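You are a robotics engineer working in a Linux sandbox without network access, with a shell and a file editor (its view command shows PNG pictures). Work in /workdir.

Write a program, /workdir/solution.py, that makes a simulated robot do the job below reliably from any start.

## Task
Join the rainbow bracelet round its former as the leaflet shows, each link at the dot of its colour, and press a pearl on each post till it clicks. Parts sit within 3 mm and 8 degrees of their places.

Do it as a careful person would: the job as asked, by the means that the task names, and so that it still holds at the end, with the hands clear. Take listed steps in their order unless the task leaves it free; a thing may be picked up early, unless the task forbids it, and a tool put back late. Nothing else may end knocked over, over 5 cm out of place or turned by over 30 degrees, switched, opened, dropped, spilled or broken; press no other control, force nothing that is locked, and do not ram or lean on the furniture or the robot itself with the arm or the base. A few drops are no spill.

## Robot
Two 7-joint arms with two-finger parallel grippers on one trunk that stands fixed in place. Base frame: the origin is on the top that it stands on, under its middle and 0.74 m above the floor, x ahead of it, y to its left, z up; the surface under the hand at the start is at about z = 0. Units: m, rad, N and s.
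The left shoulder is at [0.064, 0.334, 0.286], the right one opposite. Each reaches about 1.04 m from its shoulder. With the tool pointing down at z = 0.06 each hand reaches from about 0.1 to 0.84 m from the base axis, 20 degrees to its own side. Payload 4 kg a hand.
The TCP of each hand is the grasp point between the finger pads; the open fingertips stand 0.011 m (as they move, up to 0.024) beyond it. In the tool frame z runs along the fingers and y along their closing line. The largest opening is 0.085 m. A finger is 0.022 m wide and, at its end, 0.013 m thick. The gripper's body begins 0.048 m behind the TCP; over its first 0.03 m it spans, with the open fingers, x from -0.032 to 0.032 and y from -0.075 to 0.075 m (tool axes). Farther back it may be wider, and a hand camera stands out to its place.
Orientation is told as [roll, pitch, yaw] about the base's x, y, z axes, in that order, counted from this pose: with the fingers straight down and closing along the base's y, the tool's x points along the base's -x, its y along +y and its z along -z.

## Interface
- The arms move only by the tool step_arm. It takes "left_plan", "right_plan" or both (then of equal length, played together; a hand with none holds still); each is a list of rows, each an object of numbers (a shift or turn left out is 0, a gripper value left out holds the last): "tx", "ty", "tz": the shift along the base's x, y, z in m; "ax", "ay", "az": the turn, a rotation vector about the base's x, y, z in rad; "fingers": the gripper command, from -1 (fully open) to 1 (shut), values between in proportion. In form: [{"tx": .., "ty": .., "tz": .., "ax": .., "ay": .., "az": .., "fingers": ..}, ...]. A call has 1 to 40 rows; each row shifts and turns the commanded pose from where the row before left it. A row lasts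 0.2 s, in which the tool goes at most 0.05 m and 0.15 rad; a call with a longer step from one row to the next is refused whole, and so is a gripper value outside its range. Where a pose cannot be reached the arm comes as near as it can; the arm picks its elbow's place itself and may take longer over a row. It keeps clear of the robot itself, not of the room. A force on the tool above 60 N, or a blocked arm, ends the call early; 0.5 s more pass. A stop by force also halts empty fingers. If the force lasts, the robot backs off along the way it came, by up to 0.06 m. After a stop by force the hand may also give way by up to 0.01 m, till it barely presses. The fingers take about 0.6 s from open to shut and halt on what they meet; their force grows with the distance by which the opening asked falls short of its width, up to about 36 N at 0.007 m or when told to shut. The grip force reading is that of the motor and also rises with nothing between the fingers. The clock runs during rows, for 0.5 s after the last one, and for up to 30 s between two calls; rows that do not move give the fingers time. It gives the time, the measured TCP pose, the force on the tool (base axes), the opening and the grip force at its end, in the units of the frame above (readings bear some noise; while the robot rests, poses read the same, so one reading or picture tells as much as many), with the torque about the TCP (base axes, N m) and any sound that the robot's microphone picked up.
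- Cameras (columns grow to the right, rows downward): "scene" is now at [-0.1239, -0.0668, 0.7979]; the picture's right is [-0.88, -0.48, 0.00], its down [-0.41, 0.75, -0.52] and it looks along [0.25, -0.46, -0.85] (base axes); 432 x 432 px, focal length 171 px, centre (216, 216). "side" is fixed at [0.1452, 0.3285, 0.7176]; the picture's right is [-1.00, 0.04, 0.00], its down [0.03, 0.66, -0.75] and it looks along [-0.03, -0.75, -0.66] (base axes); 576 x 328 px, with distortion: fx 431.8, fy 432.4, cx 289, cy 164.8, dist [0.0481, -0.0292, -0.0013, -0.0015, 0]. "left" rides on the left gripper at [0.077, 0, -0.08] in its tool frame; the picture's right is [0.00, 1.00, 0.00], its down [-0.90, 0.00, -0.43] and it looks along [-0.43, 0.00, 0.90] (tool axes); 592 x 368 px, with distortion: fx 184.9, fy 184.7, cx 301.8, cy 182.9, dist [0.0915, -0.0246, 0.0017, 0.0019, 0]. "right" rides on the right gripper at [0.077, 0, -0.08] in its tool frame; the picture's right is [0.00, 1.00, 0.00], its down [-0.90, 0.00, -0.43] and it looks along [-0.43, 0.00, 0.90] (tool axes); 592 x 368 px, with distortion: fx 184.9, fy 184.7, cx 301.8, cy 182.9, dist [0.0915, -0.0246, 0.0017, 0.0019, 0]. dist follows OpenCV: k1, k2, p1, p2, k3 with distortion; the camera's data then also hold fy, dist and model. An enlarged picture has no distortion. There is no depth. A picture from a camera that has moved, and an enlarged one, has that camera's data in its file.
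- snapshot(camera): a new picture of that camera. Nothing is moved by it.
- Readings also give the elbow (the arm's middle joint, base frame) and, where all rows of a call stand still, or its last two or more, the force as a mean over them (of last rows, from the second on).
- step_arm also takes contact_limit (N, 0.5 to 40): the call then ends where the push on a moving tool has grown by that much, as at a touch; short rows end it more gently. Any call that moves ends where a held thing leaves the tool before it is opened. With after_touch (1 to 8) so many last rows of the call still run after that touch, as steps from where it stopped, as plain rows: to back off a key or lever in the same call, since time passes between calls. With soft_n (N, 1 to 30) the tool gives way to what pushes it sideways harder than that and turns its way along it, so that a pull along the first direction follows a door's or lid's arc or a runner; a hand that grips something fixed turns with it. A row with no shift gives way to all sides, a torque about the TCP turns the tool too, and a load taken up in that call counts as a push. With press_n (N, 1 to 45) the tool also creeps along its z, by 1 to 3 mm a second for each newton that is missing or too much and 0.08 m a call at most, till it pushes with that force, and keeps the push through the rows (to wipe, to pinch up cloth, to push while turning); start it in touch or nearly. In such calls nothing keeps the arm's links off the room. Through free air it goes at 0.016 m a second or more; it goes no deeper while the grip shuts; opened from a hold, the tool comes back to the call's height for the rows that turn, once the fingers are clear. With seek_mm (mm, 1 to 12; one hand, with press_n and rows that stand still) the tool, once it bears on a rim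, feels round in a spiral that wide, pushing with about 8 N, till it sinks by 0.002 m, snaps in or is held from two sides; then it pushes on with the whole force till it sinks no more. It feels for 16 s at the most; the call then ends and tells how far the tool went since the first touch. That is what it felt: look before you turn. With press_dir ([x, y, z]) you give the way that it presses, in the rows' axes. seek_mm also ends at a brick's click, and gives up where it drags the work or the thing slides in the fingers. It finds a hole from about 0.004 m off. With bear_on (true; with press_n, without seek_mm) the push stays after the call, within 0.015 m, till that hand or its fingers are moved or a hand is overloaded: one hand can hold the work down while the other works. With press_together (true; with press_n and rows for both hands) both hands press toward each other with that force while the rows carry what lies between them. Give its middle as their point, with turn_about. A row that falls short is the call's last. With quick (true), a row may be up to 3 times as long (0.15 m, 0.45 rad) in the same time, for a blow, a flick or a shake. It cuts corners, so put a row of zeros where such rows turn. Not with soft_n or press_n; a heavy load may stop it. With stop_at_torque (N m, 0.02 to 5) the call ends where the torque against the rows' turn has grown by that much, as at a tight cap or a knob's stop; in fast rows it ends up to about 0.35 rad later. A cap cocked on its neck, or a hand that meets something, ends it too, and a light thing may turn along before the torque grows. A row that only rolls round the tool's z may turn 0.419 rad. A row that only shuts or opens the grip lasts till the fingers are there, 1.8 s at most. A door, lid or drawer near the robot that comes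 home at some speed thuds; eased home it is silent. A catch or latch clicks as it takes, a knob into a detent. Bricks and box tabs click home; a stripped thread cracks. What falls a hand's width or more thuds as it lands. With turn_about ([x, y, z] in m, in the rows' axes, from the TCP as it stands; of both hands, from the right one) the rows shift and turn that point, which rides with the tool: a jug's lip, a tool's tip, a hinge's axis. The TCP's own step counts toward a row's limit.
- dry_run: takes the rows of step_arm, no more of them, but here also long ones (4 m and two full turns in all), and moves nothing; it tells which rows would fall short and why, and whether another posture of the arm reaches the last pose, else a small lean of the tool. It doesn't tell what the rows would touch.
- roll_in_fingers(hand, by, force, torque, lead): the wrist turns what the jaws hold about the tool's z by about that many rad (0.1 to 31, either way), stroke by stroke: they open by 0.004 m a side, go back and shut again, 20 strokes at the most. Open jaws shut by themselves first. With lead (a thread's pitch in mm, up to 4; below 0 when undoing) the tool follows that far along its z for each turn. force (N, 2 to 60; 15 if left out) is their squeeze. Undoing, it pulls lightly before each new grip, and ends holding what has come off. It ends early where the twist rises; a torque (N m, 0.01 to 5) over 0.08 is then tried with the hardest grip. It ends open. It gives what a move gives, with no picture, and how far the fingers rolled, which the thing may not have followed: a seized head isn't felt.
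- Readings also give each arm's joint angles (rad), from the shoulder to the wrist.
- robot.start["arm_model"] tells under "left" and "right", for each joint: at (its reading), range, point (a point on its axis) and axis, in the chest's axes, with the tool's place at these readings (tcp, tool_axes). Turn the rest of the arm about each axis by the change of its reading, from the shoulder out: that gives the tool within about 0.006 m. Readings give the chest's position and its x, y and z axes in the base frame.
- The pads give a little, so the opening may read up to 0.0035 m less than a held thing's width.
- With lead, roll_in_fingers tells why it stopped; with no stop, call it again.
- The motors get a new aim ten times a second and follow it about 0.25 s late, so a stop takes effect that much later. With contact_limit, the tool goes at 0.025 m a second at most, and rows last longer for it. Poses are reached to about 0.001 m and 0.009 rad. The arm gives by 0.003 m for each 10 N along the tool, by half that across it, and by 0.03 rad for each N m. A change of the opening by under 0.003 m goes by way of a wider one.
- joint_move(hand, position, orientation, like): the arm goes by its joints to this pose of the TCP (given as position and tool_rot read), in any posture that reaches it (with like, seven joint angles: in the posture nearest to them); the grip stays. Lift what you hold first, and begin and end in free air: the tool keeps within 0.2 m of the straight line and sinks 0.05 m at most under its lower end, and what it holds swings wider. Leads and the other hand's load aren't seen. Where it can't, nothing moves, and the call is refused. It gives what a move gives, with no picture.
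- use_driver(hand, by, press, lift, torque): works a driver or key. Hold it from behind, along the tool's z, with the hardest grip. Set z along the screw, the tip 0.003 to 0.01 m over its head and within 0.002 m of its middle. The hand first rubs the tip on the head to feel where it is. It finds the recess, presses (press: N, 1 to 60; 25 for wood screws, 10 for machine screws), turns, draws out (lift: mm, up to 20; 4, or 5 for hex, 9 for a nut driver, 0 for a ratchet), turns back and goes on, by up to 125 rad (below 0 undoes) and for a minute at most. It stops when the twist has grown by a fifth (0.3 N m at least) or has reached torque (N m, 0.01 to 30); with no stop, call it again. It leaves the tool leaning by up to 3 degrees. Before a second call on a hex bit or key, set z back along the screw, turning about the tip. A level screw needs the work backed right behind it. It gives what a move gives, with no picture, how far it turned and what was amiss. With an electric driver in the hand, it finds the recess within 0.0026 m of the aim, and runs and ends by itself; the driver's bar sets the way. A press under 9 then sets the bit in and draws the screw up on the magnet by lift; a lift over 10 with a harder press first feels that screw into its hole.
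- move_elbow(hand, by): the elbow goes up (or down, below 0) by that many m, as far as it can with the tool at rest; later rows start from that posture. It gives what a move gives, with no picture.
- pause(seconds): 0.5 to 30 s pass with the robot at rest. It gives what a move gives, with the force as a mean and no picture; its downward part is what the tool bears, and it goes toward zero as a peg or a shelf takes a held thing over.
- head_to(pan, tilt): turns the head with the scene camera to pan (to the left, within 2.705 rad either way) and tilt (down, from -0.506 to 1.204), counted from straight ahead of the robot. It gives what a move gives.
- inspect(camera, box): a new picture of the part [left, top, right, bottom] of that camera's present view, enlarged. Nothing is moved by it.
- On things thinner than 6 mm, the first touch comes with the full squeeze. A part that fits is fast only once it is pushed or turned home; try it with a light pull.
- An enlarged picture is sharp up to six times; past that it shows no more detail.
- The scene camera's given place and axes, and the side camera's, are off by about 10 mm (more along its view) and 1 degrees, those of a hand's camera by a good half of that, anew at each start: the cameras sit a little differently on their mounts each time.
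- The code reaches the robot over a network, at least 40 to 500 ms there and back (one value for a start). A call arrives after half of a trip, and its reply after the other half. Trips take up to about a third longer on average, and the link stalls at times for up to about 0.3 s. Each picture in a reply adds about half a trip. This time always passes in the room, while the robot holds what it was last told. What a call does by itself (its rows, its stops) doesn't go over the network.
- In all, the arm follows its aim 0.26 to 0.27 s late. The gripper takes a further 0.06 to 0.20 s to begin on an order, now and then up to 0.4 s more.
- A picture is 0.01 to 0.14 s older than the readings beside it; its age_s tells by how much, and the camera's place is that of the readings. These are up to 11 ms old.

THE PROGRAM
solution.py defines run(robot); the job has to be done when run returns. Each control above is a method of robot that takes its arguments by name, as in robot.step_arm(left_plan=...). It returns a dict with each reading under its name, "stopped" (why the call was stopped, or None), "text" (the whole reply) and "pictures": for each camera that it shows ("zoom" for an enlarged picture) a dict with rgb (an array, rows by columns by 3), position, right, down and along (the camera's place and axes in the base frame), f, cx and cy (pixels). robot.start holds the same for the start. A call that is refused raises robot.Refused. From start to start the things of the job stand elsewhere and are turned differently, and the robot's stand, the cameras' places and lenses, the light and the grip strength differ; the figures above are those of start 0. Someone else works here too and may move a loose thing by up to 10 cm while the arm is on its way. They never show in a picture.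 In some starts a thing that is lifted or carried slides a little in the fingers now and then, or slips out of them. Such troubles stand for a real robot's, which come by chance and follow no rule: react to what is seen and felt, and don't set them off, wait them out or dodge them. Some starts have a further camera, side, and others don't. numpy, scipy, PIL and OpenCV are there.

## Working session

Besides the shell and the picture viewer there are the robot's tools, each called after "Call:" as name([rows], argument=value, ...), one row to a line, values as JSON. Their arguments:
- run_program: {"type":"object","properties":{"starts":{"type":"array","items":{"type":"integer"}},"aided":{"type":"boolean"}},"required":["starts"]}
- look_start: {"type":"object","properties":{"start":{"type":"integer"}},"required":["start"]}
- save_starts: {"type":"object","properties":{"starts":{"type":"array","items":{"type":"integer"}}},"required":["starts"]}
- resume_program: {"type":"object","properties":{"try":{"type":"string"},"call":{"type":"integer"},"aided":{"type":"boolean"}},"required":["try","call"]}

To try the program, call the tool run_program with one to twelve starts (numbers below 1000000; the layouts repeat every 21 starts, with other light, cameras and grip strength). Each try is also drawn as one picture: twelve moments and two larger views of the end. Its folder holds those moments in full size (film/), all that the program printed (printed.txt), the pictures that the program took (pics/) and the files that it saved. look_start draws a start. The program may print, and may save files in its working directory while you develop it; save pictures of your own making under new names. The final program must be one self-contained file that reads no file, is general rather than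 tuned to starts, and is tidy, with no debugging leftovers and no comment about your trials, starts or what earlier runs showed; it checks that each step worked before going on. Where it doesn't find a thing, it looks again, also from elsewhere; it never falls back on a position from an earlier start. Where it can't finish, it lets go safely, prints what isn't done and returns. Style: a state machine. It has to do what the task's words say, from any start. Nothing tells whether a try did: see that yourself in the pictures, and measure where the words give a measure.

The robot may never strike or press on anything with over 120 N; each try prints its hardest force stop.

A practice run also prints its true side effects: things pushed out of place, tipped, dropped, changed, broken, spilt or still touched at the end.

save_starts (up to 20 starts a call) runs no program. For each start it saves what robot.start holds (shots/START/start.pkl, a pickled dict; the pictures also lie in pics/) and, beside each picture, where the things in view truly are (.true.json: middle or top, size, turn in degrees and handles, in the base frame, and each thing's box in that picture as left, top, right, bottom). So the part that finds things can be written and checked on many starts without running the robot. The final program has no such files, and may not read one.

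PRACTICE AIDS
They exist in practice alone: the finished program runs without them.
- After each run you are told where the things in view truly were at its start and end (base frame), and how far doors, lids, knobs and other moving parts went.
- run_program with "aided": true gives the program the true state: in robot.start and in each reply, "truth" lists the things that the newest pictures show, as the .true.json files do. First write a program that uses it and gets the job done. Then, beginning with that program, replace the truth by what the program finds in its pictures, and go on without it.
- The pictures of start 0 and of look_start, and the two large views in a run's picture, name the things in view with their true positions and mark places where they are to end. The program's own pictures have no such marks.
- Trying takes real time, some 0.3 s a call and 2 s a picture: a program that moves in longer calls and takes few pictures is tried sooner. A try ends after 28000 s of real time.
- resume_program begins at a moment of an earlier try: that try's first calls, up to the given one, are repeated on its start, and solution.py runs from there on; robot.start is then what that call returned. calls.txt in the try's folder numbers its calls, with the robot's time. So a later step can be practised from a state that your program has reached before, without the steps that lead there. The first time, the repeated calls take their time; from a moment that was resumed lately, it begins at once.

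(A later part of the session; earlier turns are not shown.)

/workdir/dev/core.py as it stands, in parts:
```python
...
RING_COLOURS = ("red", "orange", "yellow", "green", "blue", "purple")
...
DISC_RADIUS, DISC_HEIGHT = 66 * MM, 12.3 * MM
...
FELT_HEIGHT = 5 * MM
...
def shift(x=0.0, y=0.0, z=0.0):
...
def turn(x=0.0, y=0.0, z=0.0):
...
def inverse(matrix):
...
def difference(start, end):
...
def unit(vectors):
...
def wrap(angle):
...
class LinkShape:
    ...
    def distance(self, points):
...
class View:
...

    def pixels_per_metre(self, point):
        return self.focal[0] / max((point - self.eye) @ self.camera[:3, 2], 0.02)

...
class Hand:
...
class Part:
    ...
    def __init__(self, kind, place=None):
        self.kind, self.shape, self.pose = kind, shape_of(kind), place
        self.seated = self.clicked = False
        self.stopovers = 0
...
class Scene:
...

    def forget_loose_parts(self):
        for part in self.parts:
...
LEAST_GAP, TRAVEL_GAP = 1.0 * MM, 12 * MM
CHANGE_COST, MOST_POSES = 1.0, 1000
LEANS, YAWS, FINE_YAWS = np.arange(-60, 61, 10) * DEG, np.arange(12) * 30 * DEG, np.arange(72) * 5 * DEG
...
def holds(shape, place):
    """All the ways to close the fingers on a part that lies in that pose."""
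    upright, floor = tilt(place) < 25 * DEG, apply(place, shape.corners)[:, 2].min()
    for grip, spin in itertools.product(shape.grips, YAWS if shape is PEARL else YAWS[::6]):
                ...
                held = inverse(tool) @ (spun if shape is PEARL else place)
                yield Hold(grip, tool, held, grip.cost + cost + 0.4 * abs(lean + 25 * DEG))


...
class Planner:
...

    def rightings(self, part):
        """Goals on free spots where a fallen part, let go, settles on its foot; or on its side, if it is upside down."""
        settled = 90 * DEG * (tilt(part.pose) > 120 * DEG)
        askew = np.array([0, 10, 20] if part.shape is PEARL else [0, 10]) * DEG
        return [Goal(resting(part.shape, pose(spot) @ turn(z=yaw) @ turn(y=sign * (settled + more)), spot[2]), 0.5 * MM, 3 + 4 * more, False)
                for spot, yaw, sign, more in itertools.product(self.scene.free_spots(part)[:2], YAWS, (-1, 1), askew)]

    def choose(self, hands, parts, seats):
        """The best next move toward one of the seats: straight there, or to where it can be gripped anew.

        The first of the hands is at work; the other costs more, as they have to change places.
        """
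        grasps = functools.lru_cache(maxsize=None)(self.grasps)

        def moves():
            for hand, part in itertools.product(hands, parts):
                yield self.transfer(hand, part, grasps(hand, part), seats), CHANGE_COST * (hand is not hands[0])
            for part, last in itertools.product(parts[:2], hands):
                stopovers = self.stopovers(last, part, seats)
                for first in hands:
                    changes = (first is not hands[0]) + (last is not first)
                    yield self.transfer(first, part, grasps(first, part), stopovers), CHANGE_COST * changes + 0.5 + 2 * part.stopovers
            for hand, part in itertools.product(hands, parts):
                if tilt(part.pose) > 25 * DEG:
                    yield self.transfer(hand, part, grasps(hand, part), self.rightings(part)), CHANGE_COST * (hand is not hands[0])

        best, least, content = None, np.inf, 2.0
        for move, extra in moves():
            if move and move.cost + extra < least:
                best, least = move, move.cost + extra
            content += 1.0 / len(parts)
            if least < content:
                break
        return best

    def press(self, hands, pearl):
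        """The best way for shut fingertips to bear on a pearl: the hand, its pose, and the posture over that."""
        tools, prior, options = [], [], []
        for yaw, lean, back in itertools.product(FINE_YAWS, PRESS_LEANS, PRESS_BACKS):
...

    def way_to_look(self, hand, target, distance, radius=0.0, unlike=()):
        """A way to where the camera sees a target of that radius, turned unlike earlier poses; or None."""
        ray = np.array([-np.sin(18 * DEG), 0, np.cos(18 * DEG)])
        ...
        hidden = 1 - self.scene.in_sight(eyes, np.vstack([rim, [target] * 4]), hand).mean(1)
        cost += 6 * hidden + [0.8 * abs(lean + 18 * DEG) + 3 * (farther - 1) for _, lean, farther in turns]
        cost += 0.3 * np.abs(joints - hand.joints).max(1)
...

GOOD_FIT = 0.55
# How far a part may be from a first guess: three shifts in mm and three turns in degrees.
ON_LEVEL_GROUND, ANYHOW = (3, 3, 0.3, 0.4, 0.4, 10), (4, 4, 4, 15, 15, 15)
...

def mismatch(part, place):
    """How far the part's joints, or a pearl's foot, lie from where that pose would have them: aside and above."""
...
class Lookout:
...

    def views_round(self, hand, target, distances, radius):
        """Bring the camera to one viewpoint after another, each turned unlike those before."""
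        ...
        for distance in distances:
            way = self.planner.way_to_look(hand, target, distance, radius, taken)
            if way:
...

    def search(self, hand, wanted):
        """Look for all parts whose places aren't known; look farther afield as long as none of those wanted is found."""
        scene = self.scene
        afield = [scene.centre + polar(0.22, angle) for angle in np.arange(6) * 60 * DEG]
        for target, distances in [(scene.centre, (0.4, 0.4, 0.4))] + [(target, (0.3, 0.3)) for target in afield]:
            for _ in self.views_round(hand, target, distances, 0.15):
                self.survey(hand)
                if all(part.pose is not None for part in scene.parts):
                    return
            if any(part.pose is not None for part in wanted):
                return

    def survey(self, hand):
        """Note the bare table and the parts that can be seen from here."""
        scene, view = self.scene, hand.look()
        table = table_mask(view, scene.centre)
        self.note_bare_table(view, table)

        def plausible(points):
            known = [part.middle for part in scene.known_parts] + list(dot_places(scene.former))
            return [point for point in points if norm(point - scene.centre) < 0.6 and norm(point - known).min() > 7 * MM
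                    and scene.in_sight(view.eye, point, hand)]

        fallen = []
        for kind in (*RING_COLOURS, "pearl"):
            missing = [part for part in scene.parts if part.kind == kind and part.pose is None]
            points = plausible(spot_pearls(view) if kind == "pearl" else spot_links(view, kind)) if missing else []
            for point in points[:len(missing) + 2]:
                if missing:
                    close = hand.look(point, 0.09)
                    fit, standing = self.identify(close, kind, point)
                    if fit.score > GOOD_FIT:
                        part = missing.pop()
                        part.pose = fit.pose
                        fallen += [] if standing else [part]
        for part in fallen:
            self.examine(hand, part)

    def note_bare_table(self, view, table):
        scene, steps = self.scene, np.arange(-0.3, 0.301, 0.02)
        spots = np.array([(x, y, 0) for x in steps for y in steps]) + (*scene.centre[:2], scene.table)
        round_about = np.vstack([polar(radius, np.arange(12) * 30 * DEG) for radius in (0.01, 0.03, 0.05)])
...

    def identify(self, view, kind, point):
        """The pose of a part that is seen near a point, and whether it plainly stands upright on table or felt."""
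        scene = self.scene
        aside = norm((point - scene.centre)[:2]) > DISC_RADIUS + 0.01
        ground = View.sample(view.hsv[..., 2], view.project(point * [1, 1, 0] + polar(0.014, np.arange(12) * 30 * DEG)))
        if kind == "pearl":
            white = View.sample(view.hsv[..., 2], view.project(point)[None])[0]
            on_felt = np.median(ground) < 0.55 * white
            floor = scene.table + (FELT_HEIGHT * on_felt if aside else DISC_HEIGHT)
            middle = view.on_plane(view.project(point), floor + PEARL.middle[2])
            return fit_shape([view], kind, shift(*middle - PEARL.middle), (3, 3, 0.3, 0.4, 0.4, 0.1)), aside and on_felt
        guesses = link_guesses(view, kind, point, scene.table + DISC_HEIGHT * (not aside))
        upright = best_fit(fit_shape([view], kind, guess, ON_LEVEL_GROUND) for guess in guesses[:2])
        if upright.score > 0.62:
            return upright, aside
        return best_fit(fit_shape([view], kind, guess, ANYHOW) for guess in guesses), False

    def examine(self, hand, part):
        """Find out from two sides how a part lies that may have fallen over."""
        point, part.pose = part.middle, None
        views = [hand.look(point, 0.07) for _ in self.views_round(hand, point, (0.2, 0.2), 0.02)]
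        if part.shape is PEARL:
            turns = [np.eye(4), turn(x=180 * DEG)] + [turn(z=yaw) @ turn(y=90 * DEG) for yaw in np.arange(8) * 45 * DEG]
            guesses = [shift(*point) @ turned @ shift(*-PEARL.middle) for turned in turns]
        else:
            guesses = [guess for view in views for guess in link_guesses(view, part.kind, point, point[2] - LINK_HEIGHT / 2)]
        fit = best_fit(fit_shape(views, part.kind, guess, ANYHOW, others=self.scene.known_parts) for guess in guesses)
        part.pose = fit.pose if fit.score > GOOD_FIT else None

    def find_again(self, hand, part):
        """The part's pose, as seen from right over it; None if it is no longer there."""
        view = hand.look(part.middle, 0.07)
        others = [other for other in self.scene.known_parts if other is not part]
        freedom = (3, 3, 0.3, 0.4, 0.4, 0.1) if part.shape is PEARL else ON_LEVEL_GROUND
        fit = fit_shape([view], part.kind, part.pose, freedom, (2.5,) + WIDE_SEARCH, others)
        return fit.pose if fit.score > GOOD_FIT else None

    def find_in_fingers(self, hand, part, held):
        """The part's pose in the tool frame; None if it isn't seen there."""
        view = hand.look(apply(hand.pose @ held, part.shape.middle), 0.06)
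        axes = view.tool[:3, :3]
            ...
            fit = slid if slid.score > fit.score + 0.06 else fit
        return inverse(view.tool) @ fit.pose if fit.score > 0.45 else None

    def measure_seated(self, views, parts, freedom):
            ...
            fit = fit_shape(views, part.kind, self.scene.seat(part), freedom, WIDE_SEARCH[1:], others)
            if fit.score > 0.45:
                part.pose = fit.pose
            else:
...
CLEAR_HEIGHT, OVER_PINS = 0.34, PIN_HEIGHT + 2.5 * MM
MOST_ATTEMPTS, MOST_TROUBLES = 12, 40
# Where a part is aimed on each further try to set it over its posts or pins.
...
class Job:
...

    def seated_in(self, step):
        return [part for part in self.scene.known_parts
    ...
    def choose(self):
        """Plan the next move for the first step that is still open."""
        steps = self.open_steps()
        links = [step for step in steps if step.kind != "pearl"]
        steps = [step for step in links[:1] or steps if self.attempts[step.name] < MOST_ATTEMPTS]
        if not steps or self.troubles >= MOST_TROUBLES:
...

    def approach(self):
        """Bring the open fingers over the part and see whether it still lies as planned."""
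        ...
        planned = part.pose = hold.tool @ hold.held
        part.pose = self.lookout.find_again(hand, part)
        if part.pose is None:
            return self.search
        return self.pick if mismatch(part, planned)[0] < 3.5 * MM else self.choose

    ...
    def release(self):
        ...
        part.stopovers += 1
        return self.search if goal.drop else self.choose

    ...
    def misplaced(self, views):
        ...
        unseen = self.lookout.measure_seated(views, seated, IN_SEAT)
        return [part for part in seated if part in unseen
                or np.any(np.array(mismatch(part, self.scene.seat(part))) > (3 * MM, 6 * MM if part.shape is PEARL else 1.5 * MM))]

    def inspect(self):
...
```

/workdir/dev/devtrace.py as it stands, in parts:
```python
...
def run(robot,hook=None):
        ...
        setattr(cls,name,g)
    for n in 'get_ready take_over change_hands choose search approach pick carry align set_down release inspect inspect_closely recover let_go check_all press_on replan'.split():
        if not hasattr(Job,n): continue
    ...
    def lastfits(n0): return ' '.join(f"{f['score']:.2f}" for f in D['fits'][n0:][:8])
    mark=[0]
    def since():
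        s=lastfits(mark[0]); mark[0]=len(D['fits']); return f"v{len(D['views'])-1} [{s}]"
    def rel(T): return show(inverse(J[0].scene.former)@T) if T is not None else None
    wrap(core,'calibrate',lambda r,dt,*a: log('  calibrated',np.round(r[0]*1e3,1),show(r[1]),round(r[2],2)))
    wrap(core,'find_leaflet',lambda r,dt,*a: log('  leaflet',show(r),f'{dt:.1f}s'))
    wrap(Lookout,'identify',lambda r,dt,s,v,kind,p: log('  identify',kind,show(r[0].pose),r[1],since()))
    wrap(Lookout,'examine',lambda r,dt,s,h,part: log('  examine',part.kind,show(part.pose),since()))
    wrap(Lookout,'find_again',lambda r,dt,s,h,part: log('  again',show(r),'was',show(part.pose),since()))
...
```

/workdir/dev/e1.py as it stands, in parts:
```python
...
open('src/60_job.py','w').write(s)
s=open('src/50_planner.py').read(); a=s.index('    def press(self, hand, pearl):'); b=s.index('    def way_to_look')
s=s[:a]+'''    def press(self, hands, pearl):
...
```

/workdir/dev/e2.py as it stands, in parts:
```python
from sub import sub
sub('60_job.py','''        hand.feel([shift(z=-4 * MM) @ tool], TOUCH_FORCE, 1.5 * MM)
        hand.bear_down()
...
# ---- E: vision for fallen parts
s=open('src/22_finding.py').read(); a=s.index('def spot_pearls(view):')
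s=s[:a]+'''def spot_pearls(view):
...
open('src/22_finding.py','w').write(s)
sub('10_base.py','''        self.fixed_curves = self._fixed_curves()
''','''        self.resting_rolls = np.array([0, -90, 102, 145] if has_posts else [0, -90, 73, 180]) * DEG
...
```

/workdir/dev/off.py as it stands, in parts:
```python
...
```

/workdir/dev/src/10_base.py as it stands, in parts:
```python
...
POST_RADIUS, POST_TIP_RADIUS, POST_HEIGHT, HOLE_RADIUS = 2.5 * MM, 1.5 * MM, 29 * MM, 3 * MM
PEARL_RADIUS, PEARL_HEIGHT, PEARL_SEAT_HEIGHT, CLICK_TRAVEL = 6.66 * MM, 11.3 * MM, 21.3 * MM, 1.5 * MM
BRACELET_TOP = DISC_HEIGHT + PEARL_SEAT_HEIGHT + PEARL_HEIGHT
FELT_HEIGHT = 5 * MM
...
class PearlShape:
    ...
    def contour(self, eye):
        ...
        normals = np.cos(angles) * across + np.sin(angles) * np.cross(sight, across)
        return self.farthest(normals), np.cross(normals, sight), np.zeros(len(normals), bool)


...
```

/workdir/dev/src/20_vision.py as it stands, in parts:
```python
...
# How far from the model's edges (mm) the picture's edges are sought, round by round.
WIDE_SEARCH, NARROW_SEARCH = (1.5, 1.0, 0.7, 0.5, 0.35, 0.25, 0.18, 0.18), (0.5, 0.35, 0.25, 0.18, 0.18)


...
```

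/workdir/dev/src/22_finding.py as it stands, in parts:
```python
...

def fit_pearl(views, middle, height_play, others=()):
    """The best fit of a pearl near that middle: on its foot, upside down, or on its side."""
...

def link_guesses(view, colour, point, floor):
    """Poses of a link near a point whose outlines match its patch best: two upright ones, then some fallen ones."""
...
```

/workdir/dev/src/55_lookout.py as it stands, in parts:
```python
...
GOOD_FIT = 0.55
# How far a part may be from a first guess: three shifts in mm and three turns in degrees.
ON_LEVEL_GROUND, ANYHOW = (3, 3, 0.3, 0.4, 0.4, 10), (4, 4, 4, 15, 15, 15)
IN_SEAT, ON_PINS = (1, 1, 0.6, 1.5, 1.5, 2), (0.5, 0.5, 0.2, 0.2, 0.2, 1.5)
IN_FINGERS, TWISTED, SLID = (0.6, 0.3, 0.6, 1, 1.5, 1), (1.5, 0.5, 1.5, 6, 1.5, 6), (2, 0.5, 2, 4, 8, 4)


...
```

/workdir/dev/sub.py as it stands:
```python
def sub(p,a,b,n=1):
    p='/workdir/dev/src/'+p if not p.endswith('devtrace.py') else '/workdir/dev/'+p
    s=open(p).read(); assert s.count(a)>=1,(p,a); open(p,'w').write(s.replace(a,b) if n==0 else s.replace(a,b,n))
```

View /workdir/my/a.png

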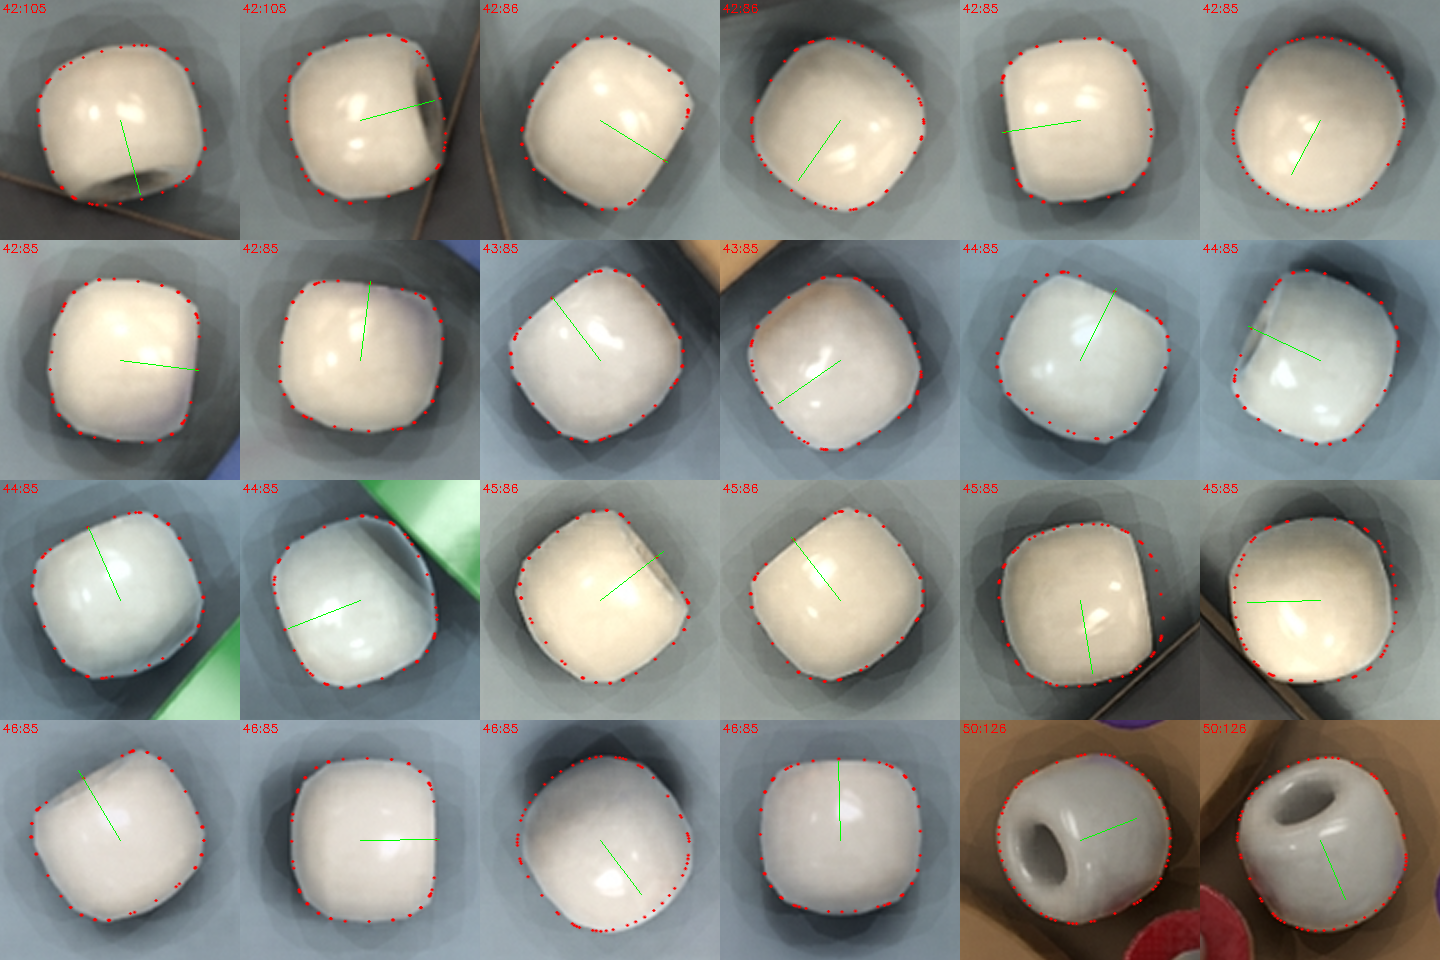

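```bash
cd /workdir/dev && cat > e3.py <<'EOF'
from sub import sub
sub('10_base.py','''        return self.farthest(normals), np.cross(normals, sight), np.zeros(len(normals), bool)
''','''        points, tangents = self.farthest(normals), np.cross(normals, sight)
        if sight[2] < -0.3:
            points = np.vstack([points, polar(PEARL_HOLE_RADIUS, angles[::4, 0])])
            tangents = np.vstack([tangents, polar(1.0, angles[::4, 0] + 90 * DEG)])
        return points, tangents, np.zeros(len(points), bool)
''')
sub('10_base.py','''PEARL_RADIUS, PEARL_HEIGHT, PEARL_SEAT_HEIGHT, CLICK_TRAVEL = 6.66 * MM, 11.3 * MM, 21.3 * MM, 1.5 * MM
''','''PEARL_RADIUS, PEARL_HEIGHT, PEARL_HOLE_RADIUS = 6.66 * MM, 11.3 * MM, 2.7 * MM
PEARL_SEAT_HEIGHT, CLICK_TRAVEL = 21.3 * MM, 1.5 * MM
''')
s=open('src/22_finding.py').read(); a=s.index('def fit_pearl('); b=s.index('def link_guesses')
s=s[:a]+'''def fit_pearl(views, middle, others=()):
    """The best fit of a pearl near that middle, however it lies."""
    def worth(fit):
        return fit.score + hole_evidence(views, fit.pose)

    ends = [fit_shape(views, "pearl", pearl_at(middle, 0.0, slant), (3, 3, 3, 0.4, 0.4, 0.1), WIDEST_SEARCH, others)
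            for slant in (0.0, np.pi)]
    middle = apply(max(ends, key=worth).pose, PEARL.middle)
    sides = [fit_shape(views, "pearl", pearl_at(middle, yaw, slant * DEG), ANYHOW, WIDE_SEARCH[2:-1], others)
             for yaw, slant in itertools.product(np.arange(12) * 30 * DEG, (85, 120))]
    place, score = max(ends + sides, key=lambda fit: worth(fit) + 0.03 * (fit is ends[0]))
    return Fit(pearl_at(apply(place, PEARL.middle), bearing(place[:3, 2]), tilt(place)), score)


'''+s[b:]
open('src/22_finding.py','w').write(s)
sub('20_vision.py','''WIDE_SEARCH, NARROW_SEARCH = (1.5, 1.0, 0.7, 0.5, 0.35, 0.25, 0.18, 0.18), (0.5, 0.35, 0.25, 0.18, 0.18)
''','''WIDEST_SEARCH = (2.5, 1.5, 1.0, 0.7, 0.5, 0.35, 0.25, 0.18, 0.18)
WIDE_SEARCH, NARROW_SEARCH = WIDEST_SEARCH[1:], WIDEST_SEARCH[4:]
# How far a part may be from a first guess: three shifts in mm and three turns in degrees.
ON_LEVEL_GROUND, ANYHOW = (3, 3, 0.3, 0.4, 0.4, 10), (4, 4, 4, 15, 15, 15)
IN_SEAT, ON_PINS = (1, 1, 0.6, 1.5, 1.5, 2), (0.5, 0.5, 0.2, 0.2, 0.2, 1.5)
IN_FINGERS, TWISTED, SLID = (0.6, 0.3, 0.6, 1, 1.5, 1), (1.5, 0.5, 1.5, 6, 1.5, 6), (2, 0.5, 2, 4, 8, 4)
''')
sub('55_lookout.py','''# How far a part may be from a first guess: three shifts in mm and three turns in degrees.
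ON_LEVEL_GROUND, ANYHOW = (3, 3, 0.3, 0.4, 0.4, 10), (4, 4, 4, 15, 15, 15)
IN_SEAT, ON_PINS = (1, 1, 0.6, 1.5, 1.5, 2), (0.5, 0.5, 0.2, 0.2, 0.2, 1.5)
IN_FINGERS, TWISTED, SLID = (0.6, 0.3, 0.6, 1, 1.5, 1), (1.5, 0.5, 1.5, 6, 1.5, 6), (2, 0.5, 2, 4, 8, 4)
''','')
EOF
python3 e3.py && python3 build.py && cat > t29.py <<'EOF'
from fallen import *
from off import make
import time
for s,former,lf,over,C in cases():
    job=make(0,(0,0),0); sc=job.scene; sc.former=former; sc.leaflet=lf
    P=[np.array(t['centre']) for t,_,_ in C if 'pearl' in t['name']]
    for v in over:
        t0=time.time(); S=np.array([p for p in spot_pearls(v) if norm(p-former[:3,3])<.6 and sc.in_sight(v.eye,p,job.hands[0]) and not v.screens[0](p[None],v.eye)[0]]); U=v.project(S)
        vis=[any(norm(np.array(t['centre'])-p)<.003 for t in v.d['truth']) for p in P]
        print('   n',len(S),[ (int(np.argmin(norm(U-v.project(p)))) if len(S) and norm(U-v.project(p)).min()<3 else '-' if k else 'hid') for p,k in zip(P,vis)],f'{time.time()-t0:.1f}s')
    for t,far,close in C:
        if 'pearl' not in t['name'] or not close: continue
        c=np.array(t['centre'])+[.001,-.001,0]; t0=time.time()
        f=fit_pearl(close,c); print(f"{s} true {t['tilt']:3} z {c[2]} close {f.score:.2f} tilt {tilt(f.pose)/DEG:4.0f} az {bearing(f.pose[:3,2])/DEG:4.0f} z {apply(f.pose,PEARL.middle)[2]*1e3:.1f} ev {hole_evidence(close,f.pose):.2f} {time.time()-t0:.1f}s as upright",[round(fit_shape([v],'pearl',pearl_at(c),(3,3,.3,.4,.4,.1),WIDEST_SEARCH).score,2) for v in close])
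EOF
python3 t29.py
```

```text
   n 19 [11, 1, 5, 0, 3, 8] 0.6s
   n 19 [3, 1, 10, 0, 9, '-'] 0.5s
   n 18 [10, 1, 8, 0, 6, 2] 0.6s
42 true 180 z 0.006 close 0.90 tilt  180 az   88 z 6.1 ev 0.45 2.4s as upright [np.float64(0.97), np.float64(0.98), np.float64(0.98)]
42 true 105 z 0.007 close 0.79 tilt  108 az -108 z 7.7 ev 0.07 2.7s as upright [np.float64(0.65), np.float64(0.63), np.float64(0.69)]
42 true  86 z 0.006 close 0.82 tilt   83 az   -3 z 6.5 ev 0.00 2.5s as upright [np.float64(0.56), np.float64(0.75), np.float64(0.57)]
42 true  85 z 0.006 close 0.85 tilt   82 az  159 z 7.3 ev 0.00 2.5s as upright [np.float64(0.59), np.float64(0.82), np.float64(0.58)]
42 true  85 z 0.006 close 0.84 tilt   82 az   23 z 6.5 ev 0.00 2.6s as upright [np.float64(0.55), np.float64(0.56), np.float64(0.59)]
   n 18 [3, 9, 5, 0, 4, 1] 0.7s
   n 12 [2, 6, 3, 0, 5, 1] 0.5s
   n 27 [6, 4, 2, 0, 1, 3] 0.7s
43 true 180 z 0.006 close 0.89 tilt  180 az -152 z 6.5 ev 0.45 2.6s as upright [np.float64(0.98), np.float64(0.98), np.float64(0.98)]
43 true 180 z 0.011 close 0.90 tilt  180 az   61 z 12.4 ev 0.45 2.5s as upright [np.float64(0.99), np.float64(0.99), np.float64(0.99)]
43 true  85 z 0.006 close 0.89 tilt   82 az   98 z 6.3 ev 0.00 2.5s as upright [np.float64(0.56), np.float64(0.75), np.float64(0.6)]
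   n 20 [5, 4, 2, 1, 3, 0] 0.7s
   n 18 [5, 4, 3, 2, 6, 0] 0.7s
   n 19 [5, 2, 1, 4, 6, 0] 0.6s
44 true  85 z 0.006 close 0.82 tilt   85 az    3 z 7.1 ev 0.00 2.5s as upright [np.float64(0.57), np.float64(0.63), np.float64(0.59)]
44 true 180 z 0.011 close 0.88 tilt  180 az -172 z 11.0 ev 0.45 2.6s as upright [np.float64(0.98), np.float64(0.99), np.float64(0.98)]
44 true  85 z 0.006 close 0.92 tilt   82 az   54 z 6.8 ev 0.00 2.6s as upright [np.float64(0.64), np.float64(0.73), np.float64(0.68)]
   n 24 [4, 0, 2, 9, 3, 12] 0.9s
   n 15 [2, 0, 1, 9, 5, 12] 0.8s
   n 19 [4, 2, 1, 6, 5, 8] 0.9s
45 true  86 z 0.006 close 0.84 tilt   83 az   37 z 6.5 ev 0.00 2.8s as upright [np.float64(0.64), np.float64(0.6), np.float64(0.72)]
45 true 180 z 0.006 close 0.97 tilt  180 az  111 z 5.8 ev 0.45 2.9s as upright [np.float64(0.99), np.float64(0.99), np.float64(0.99)]
45 true  85 z 0.006 close 0.74 tilt   68 az   14 z 7.2 ev 0.00 2.8s as upright [np.float64(0.59), np.float64(0.82), np.float64(0.82)]
45 true 180 z 0.006 close 0.92 tilt  180 az -158 z 6.5 ev 0.45 2.7s as upright [np.float64(0.99), np.float64(0.99), np.float64(0.97)]
   n 18 [6, 2, 4, 5, 3, 1] 0.7s
   n 13 [11, 2, 4, 1, 3, 0] 0.7s
   n 24 ['-', 0, '-', 4, 2, 1] 0.6s
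46 true 180 z 0.006 close 0.88 tilt  180 az  -83 z 6.6 ev 0.45 2.6s as upright [np.float64(0.97), np.float64(0.98), np.float64(0.97)]
46 true  85 z 0.006 close 0.82 tilt   83 az   61 z 6.7 ev 0.00 2.7s as upright [np.float64(0.57), np.float64(0.64), np.float64(0.74)]
46 true  85 z 0.006 close 0.84 tilt   83 az   61 z 6.3 ev 0.00 2.6s as upright [np.float64(0.78), np.float64(0.61), np.float64(0.61)]
   n 18 [5, 1, 3, 2, 8, 0] 0.7s
   n 16 [2, 1, 4, 3, 6, 0] 0.7s
   n 21 [2, 1, 6, 3, 10, 0] 0.8s
50 true 126 z 0.019 close 0.93 tilt  134 az -154 z 18.9 ev 0.45 2.7s as upright [np.float64(0.71), np.float64(0.67), np.float64(0.71)]
50 true 180 z 0.006 close 0.90 tilt  180 az  117 z 5.0 ev 0.45 2.7s as upright [np.float64(0.99), np.float64(0.99), np.float64(0.99)]
```

```bash
cd /workdir/dev && cat > e4.py <<'EOF'
from sub import sub
def between(f,a,b,new):
    s=open('src/'+f).read(); i=s.index(a); j=s.index(b,i) if b else len(s); open('src/'+f,'w').write(s[:i]+new+s[j:])
sub('55_lookout.py','''GOOD_FIT = 0.55
''','''# Scores of fits: of what may be a part, and of what surely is a link, a pearl, and a pearl that stands.
FAIR_FIT, LINK_FIT, PEARL_FIT, STANDING_FIT = 0.45, 0.55, 0.7, 0.85
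''')
sub('55_lookout.py','''    def views_round(self, hand, target, distances, radius):''','''    def views_round(self, hand, target, distances, radius, slant=0.0):''')
sub('55_lookout.py','''way_to_look(hand, target, distance, radius, taken)''','''way_to_look(hand, target, distance, radius, slant, taken)''')
between('55_lookout.py','    def search(self','    def note_bare_table','''    def search(self, hand, wanted):
        """Look for all parts whose places aren't known; look farther afield as long as none of those wanted is found."""
        scene = self.scene
        rounds = [(scene.centre, (0.4, 0.4, 0.4), 2), (scene.centre, (0.3, 0.4, 0.3), 12)]
        rounds += [(scene.centre + polar(0.22, angle), (0.3, 0.3), 8) for angle in np.arange(6) * 60 * DEG]
        for number, (target, distances, spare_spots) in enumerate(rounds):
            doubtful, examined = [], []
            for _ in self.views_round(hand, target, distances, 0.15):
                doubtful += self.survey(hand, spare_spots)
                if len(scene.known_parts) + sum(score > STANDING_FIT for score, _, _ in doubtful) >= len(scene.parts):
                    break
            for _, kind, point in sorted(doubtful, key=lambda sighting: -sighting[0]):
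                if scene.missing(kind) and len(examined) < 6 and all(norm(point - other) > 12 * MM for other in examined):
                    examined.append(point)
                    self.examine(hand, scene.missing(kind)[0], point)
            if len(scene.known_parts) == len(scene.parts) or (number and any(part.pose is not None for part in wanted)):
                return

    def spots(self, hand, view, kind):
        """Where a picture shows what may be a part of that kind, apart from those that are known."""
        scene = self.scene
        known = np.array([part.middle for part in scene.known_parts if part.kind == kind] + list(dot_places(scene.former)))
        return [point for point in (spot_pearls(view) if kind == "pearl" else spot_links(view, kind))
                if norm(point - scene.centre) < 0.6 and scene.in_sight(view.eye, point, hand)
                and view.off_sight(known if kind != "pearl" else known[:-6], point).min(initial=1) > 6 * MM
                and not any(hides(point[None], view.eye)[0] for hides in view.screens)]

    def survey(self, hand, spare_spots):
        """Note the bare table and the parts that stand in sight; return what may be a fallen part: score, kind, place."""
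        scene, view, doubtful = self.scene, hand.look(), []
        self.note_bare_table(view)
        for kind in (*RING_COLOURS, "pearl"):
            count = len(scene.missing(kind))
            for point in self.spots(hand, view, kind)[:count + spare_spots] if count else ():
                if scene.missing(kind):
                    fit, standing = self.identify(hand.look(point, 0.09), kind, point)
                    if standing:
                        part = scene.missing(kind)[0]
                        part.pose, part.examined = fit.pose, False
                    elif fit.score > LINK_FIT:
                        doubtful.append((fit.score, kind, apply(fit.pose, shape_of(kind).middle)))
        return doubtful

''')
sub('55_lookout.py','''    def note_bare_table(self, view, table):
        scene, steps = self.scene, np.arange(-0.3, 0.301, 0.02)
''','''    def note_bare_table(self, view):
        scene, steps, table = self.scene, np.arange(-0.3, 0.301, 0.02), table_mask(view, self.scene.centre)
''')
between('55_lookout.py','    def identify(self','    def find_in_fingers','''    def identify(self, view, kind, point):
        """The fit of a part that is seen near a point, and whether it plainly stands upright: on the table, a pearl on the felt."""
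        scene = self.scene
        aside = norm((point - scene.centre)[:2]) > DISC_RADIUS + 0.01
        if kind == "pearl":
            white, ground = (View.sample(view.hsv[..., 2], view.project(centre + polar(radius, YAWS)))
                             for centre, radius in ((point, 4 * MM), (point * [1, 1, 0], 14 * MM)))
            on_felt = aside and np.median(ground) < 0.55 * np.median(white)
            floor = scene.table + (FELT_HEIGHT * on_felt if aside else DISC_HEIGHT)
            fit = fit_shape([view], kind, pearl_at(view.on_plane(view.project(point), floor + PEARL.middle[2])), ON_LEVEL_GROUND)
            return fit, on_felt and pearl_stands(view, fit)
        guesses = link_guesses(view, kind, point, scene.table + DISC_HEIGHT * (not aside))
        upright = best_fit(fit_shape([view], kind, guess, ON_LEVEL_GROUND) for guess in guesses[:2])
        if upright.score > 0.62:
            return upright, aside
        return best_fit(fit_shape([view], kind, guess, ANYHOW) for guess in guesses), False

    def examine(self, hand, part, point):
        """Find out from above and from two sides how a part lies near a point; if it isn't there, its place is unknown."""
        scene, part.pose, part.examined = self.scene, None, True
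        views = [hand.look(point, 0.08) for _ in self.views_round(hand, point, (0.2,), 0.02)]
        spots = self.spots(hand, views[0], part.kind)[:3] if views else []
        if not spots:
            return
        line = np.array([views[0].on_plane(views[0].project(min(spots, key=lambda spot: norm(spot - point))), scene.table + z)
                         for z in np.arange(5, 45) * MM])
        point = line[np.abs(line[:, 2] - point[2]).argmin()]
        views += [hand.look(point, 0.08) for _ in self.views_round(hand, point, (0.2, 0.2), 0.02, 42 * DEG)]
        misses = [np.min([view.off_sight(line, spot) for spot in self.spots(hand, view, part.kind)[:5]] + [np.full(len(line), 6 * MM)], 0)
                  for view in views[1:]]
        middle = line[(sum(misses) + 0.02 * norm(line - point)).argmin()]
        if part.shape is PEARL:
            fit = fit_pearl(views, middle, scene.known_parts)
        else:
            floors = [scene.table] + [middle[2] - 8 * MM] * int(middle[2] > scene.table + 12 * MM)
            fit = best_fit(fit_shape(views, part.kind, guess, ANYHOW, WIDEST_SEARCH, scene.known_parts)
                           for floor in floors for guess in link_guesses(views[0], part.kind, middle, floor))
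        if fit.score > (PEARL_FIT if part.shape is PEARL else LINK_FIT):
            part.pose = fit.pose

    def find_again(self, hand, part):
        """The part's pose, as seen from right over it; None if it no longer lies there as it did."""
        view = hand.look(part.middle, 0.07)
        others = [other for other in self.scene.known_parts if other is not part]
        freedom = (3, 3, 0.3, 0.4, 0.4, 0.1) if part.shape is PEARL else ON_LEVEL_GROUND
        fit = fit_shape([view], part.kind, part.pose, freedom, WIDEST_SEARCH, others)
        found = pearl_stands(view, fit) if part.shape is PEARL and not part.examined else fit.score > LINK_FIT
        return fit.pose if found else None

''')
sub('55_lookout.py','''def mismatch(part, place):''','''def pearl_stands(view, fit):
    """Whether the fit of an upright pearl is beyond doubt, and no hole shows on its top."""
    return fit.score > STANDING_FIT and hole_evidence([view], pearl_at(apply(fit.pose, PEARL.middle), 0.0, np.pi)) < 0.05


def mismatch(part, place):''')
sub('55_lookout.py','''if fit.score > 0.45 else None''','''if fit.score > FAIR_FIT else None''')
sub('55_lookout.py','''            if fit.score > 0.45:
''','''            if fit.score > (PEARL_FIT if part.shape is PEARL else FAIR_FIT):
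''')
sub('20_vision.py','''    def pixels_per_metre(self, point):''','''    def off_sight(self, points, target):
        """How far points are from the line of sight to a target."""
        return norm(np.cross(points - self.eye, unit(target - self.eye)))

    def pixels_per_metre(self, point):''')
sub('40_scene.py','''self.seated = self.clicked = False''','''self.seated = self.clicked = self.examined = False''')
sub('40_scene.py','''    def forget_loose_parts(self):''','''    def missing(self, kind):
        return [part for part in self.parts if part.kind == kind and part.pose is None]

    def forget_loose_parts(self):''')
# ---- planner
sub('50_planner.py','''    def way_to_look(self, hand, target, distance, radius=0.0, unlike=()):
        """A way to where the camera sees a target of that radius, turned unlike earlier poses; or None."""''','''    def way_to_look(self, hand, target, distance, radius, slant, unlike):
        """A way to where the camera sees a target of that radius at a slant, turned unlike earlier poses; or None."""''')
sub('50_planner.py','''[0.8 * abs(lean + 18 * DEG) + 3 * (farther - 1) for _, lean, farther in turns]''','''[(0.8 + 3 * slant) * abs(lean + 18 * DEG + slant) + 3 * (farther - 1) for _, lean, farther in turns]''')
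between('50_planner.py','    def rightings(self','    def press(self','''    def rightings(self, part):
        """Goals on free spots where a fallen part, let go, settles on its foot; dearer ones leave it on its side or as it is."""
        askew = np.array([0, 12, 24, 32] if part.shape is PEARL else [0, 10]) * DEG
        rolls = [(roll, 3 + 4 * roll) for roll in askew] + [(90 * DEG, 7), (105 * DEG, 7.5), (tilt(part.pose), 11)]
        return [Goal(resting(part.shape, pose(spot) @ turn(z=yaw) @ turn(y=sign * roll), spot[2]), drop, cost + 200 * drop, False)
                for spot, yaw, sign, (roll, cost), drop
                in itertools.product(self.scene.free_spots(part)[:2], YAWS, (-1, 1), rolls, (0.5 * MM, 3.5 * MM))]

    def choose(self, hands, parts, seats):
        """The best next move toward one of the seats: straight there, or to where the part can be gripped anew.

        The first of the hands is at work; the other costs more, as they have to change places.
        """
        grasps = functools.lru_cache(maxsize=None)(self.grasps)
        upright = [part for part in parts if tilt(part.pose) < UPRIGHT]

        def moves():
            for hand, part in itertools.product(hands, upright):
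                yield self.transfer(hand, part, grasps(hand, part), seats), CHANGE_COST * (hand is not hands[0])
            for part, last in itertools.product(upright[:2], hands):
                stopovers = self.stopovers(last, part, seats)
                for first in hands:
                    changes = (first is not hands[0]) + (last is not first)
                    yield self.transfer(first, part, grasps(first, part), stopovers), CHANGE_COST * changes + 0.5 + 2 * part.stopovers
            for hand, part in itertools.product(hands, parts):
                if part not in upright:
                    yield self.transfer(hand, part, grasps(hand, part), self.rightings(part)), CHANGE_COST * (hand is not hands[0])

        best, least, content = None, np.inf, 2.0
        for move, extra in moves():
            if move and move.cost + extra < least:
                best, least = move, move.cost + extra
            content += 1.0 / len(parts)
            if least < content:
                break
        return best

''')
sub('50_planner.py','''CHANGE_COST, MOST_POSES = 1.0, 1000''','''CHANGE_COST, MOST_POSES, UPRIGHT = 1.0, 1000, 25 * DEG''')
sub('50_planner.py','''tilt(place) < 25 * DEG, apply''','''tilt(place) < UPRIGHT, apply''')
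sub('50_planner.py','''                yield Hold(grip, tool, held, grip.cost + cost + 0.4 * abs(lean + 25 * DEG))
''','''                if upright or shape.distance(apply(inverse(held), hand_surface(grip.width + MM)[0])).min() > 0:
                    yield Hold(grip, tool, held, grip.cost + cost + 0.4 * abs(lean + 25 * DEG))
''')
# ---- job
sub('60_job.py','MOST_ATTEMPTS, MOST_TROUBLES = 12, 40','MOST_ATTEMPTS, MOST_TROUBLES = 16, 40')
sub('60_job.py','''        """Plan the next move for the first step that is still open."""
''','''        """Plan the next move for the first step that is still open."""
        for part in self.scene.known_parts:
            part.seated = part.seated or self.in_seat(part)
''')
sub('60_job.py','''    def seated_in(self, step):''','''    def in_seat(self, part):
        aside, above = mismatch(part, self.scene.seat(part))
        return aside < 3 * MM and above < (6 * MM if part.shape is PEARL else 1.5 * MM) and tilt(part.pose) < UPRIGHT

    def seated_in(self, step):''')
sub('60_job.py','''        return [part for part in seated if part in unseen
                or np.any(np.array(mismatch(part, self.scene.seat(part))) > (3 * MM, 6 * MM if part.shape is PEARL else 1.5 * MM))]
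''','''        return [part for part in seated if part in unseen or not self.in_seat(part)]
''')
sub('60_job.py','''        part.pose = self.lookout.find_again(hand, part)
        if part.pose is None:
            return self.search
''','''        found = self.lookout.find_again(hand, part)
        if found is None:
            return self.examine
        part.pose = found
''')
sub('60_job.py','''    def approach(self):''','''    def examine(self):
        """Look closely at where the part was last."""
        part, self.risked = self.transfer.part, None
        self.set_fingers(FULL_OPENING)
        self.lookout.examine(self.hand, part, part.middle)
        return self.search if part.pose is None else self.choose

    def approach(self):''')
sub('60_job.py','''return self.search if goal.drop else self.choose''','''return self.examine if goal.drop else self.choose''')
sub('devtrace.py',"press_on replan'","press_on replan examine'")
sub('devtrace.py',"lambda r,dt,s,h,part: log('  examine',part.kind,show(part.pose),since()))","lambda r,dt,s,h,part,pt: log('  examine',part.kind,np.round(pt*1e3),show(part.pose),'tilt',part.pose is not None and round(tilt(part.pose)/DEG),'best',max([round(f['score'],2) for f in D['fits'][mark[0]:]],default=0),since()[:4],truth(h,pt),f'{dt:.1f}s'))")
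sub('devtrace.py',"    mark=[0]\n","""    mark=[0]
    def truth(h,pt):
        T=[t for t in h.readings.get('truth') or [] if norm(np.array(t['centre'])-pt)<.03 and t['name'] in('pearl cap','bracelet link')]
        return [(t['name'][:2],t['centre'],t.get('tilt')) for t in sorted(T,key=lambda t:norm(np.array(t['centre'])-pt))[:1]]
    wrap(Hand,'bear_down',lambda r,dt,h: log('  bore down',r,'F',h._read('ft_force'),'lag',np.round(difference(h.aim,h.pose)[0]*1e3,1)))
""")
sub('devtrace.py',"log('  identify',kind,show(r[0].pose),r[1],since()))","log('  identify',kind,show(r[0].pose),r[1],since(),truth(J[0].hand,p)))")
EOF
python3 e4.py && python3 build.py && cat > ex5.py <<'EOF'
"""practice experiment: the fingers open in mid-carry for some parts, once each"""
import sys,os; sys.path.insert(0,'/workdir/dev')
import core, devtrace
from core import *
def run(robot,links=0.4,pearls=0.4):
    rng=np.random.default_rng(int(os.getcwd().split('start')[-1])+int(os.getcwd().split('/')[-1][:3])*1000); done=set(); carry=Job.carry
    def dropping(s):
        h,(_,part,hold,goal,joints,_)=s.hand,s.transfer
        if id(part) in done or not goal.is_seat: return carry(s)
        done.add(id(part))
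        if rng.random()>(pearls if part.kind=='pearl' else links): return carry(s)
        way=s.planner.way_over(h,shift(z=goal.drop)@goal.pose@inverse(hold.held),joints,s.load)
        way=[h.joints]+way; k=rng.integers(1,len(way)); u=rng.uniform(.05,1)
        h.swing(way[1:k]+[way[k-1]+u*(way[k]-way[k-1])]); w=h.grip_width
        d=polar(rng.uniform(0,.012),rng.uniform(0,6.3)); print('dropping',part.kind,np.round(apply(h.pose@hold.held,part.shape.middle)*1e3))
        h._step([dict(tx=d[0],ty=d[1],fingers=1-2*(w+.012)/FULL_OPENING),dict(tx=d[0],ty=d[1]),dict(tx=d[0],ty=d[1]),{},{},{'fingers':1.0},{},{}]); h.aim=h.pose
        raise Hindered('forced drop')
    dropping.__name__='carry'; Job.carry=dropping
    devtrace.run(robot)
EOF
printf 'import sys; sys.path.insert(0,"/workdir/dev")\nfrom ex5 import run\n' > ../solution.py
```

```text
(no output)
```

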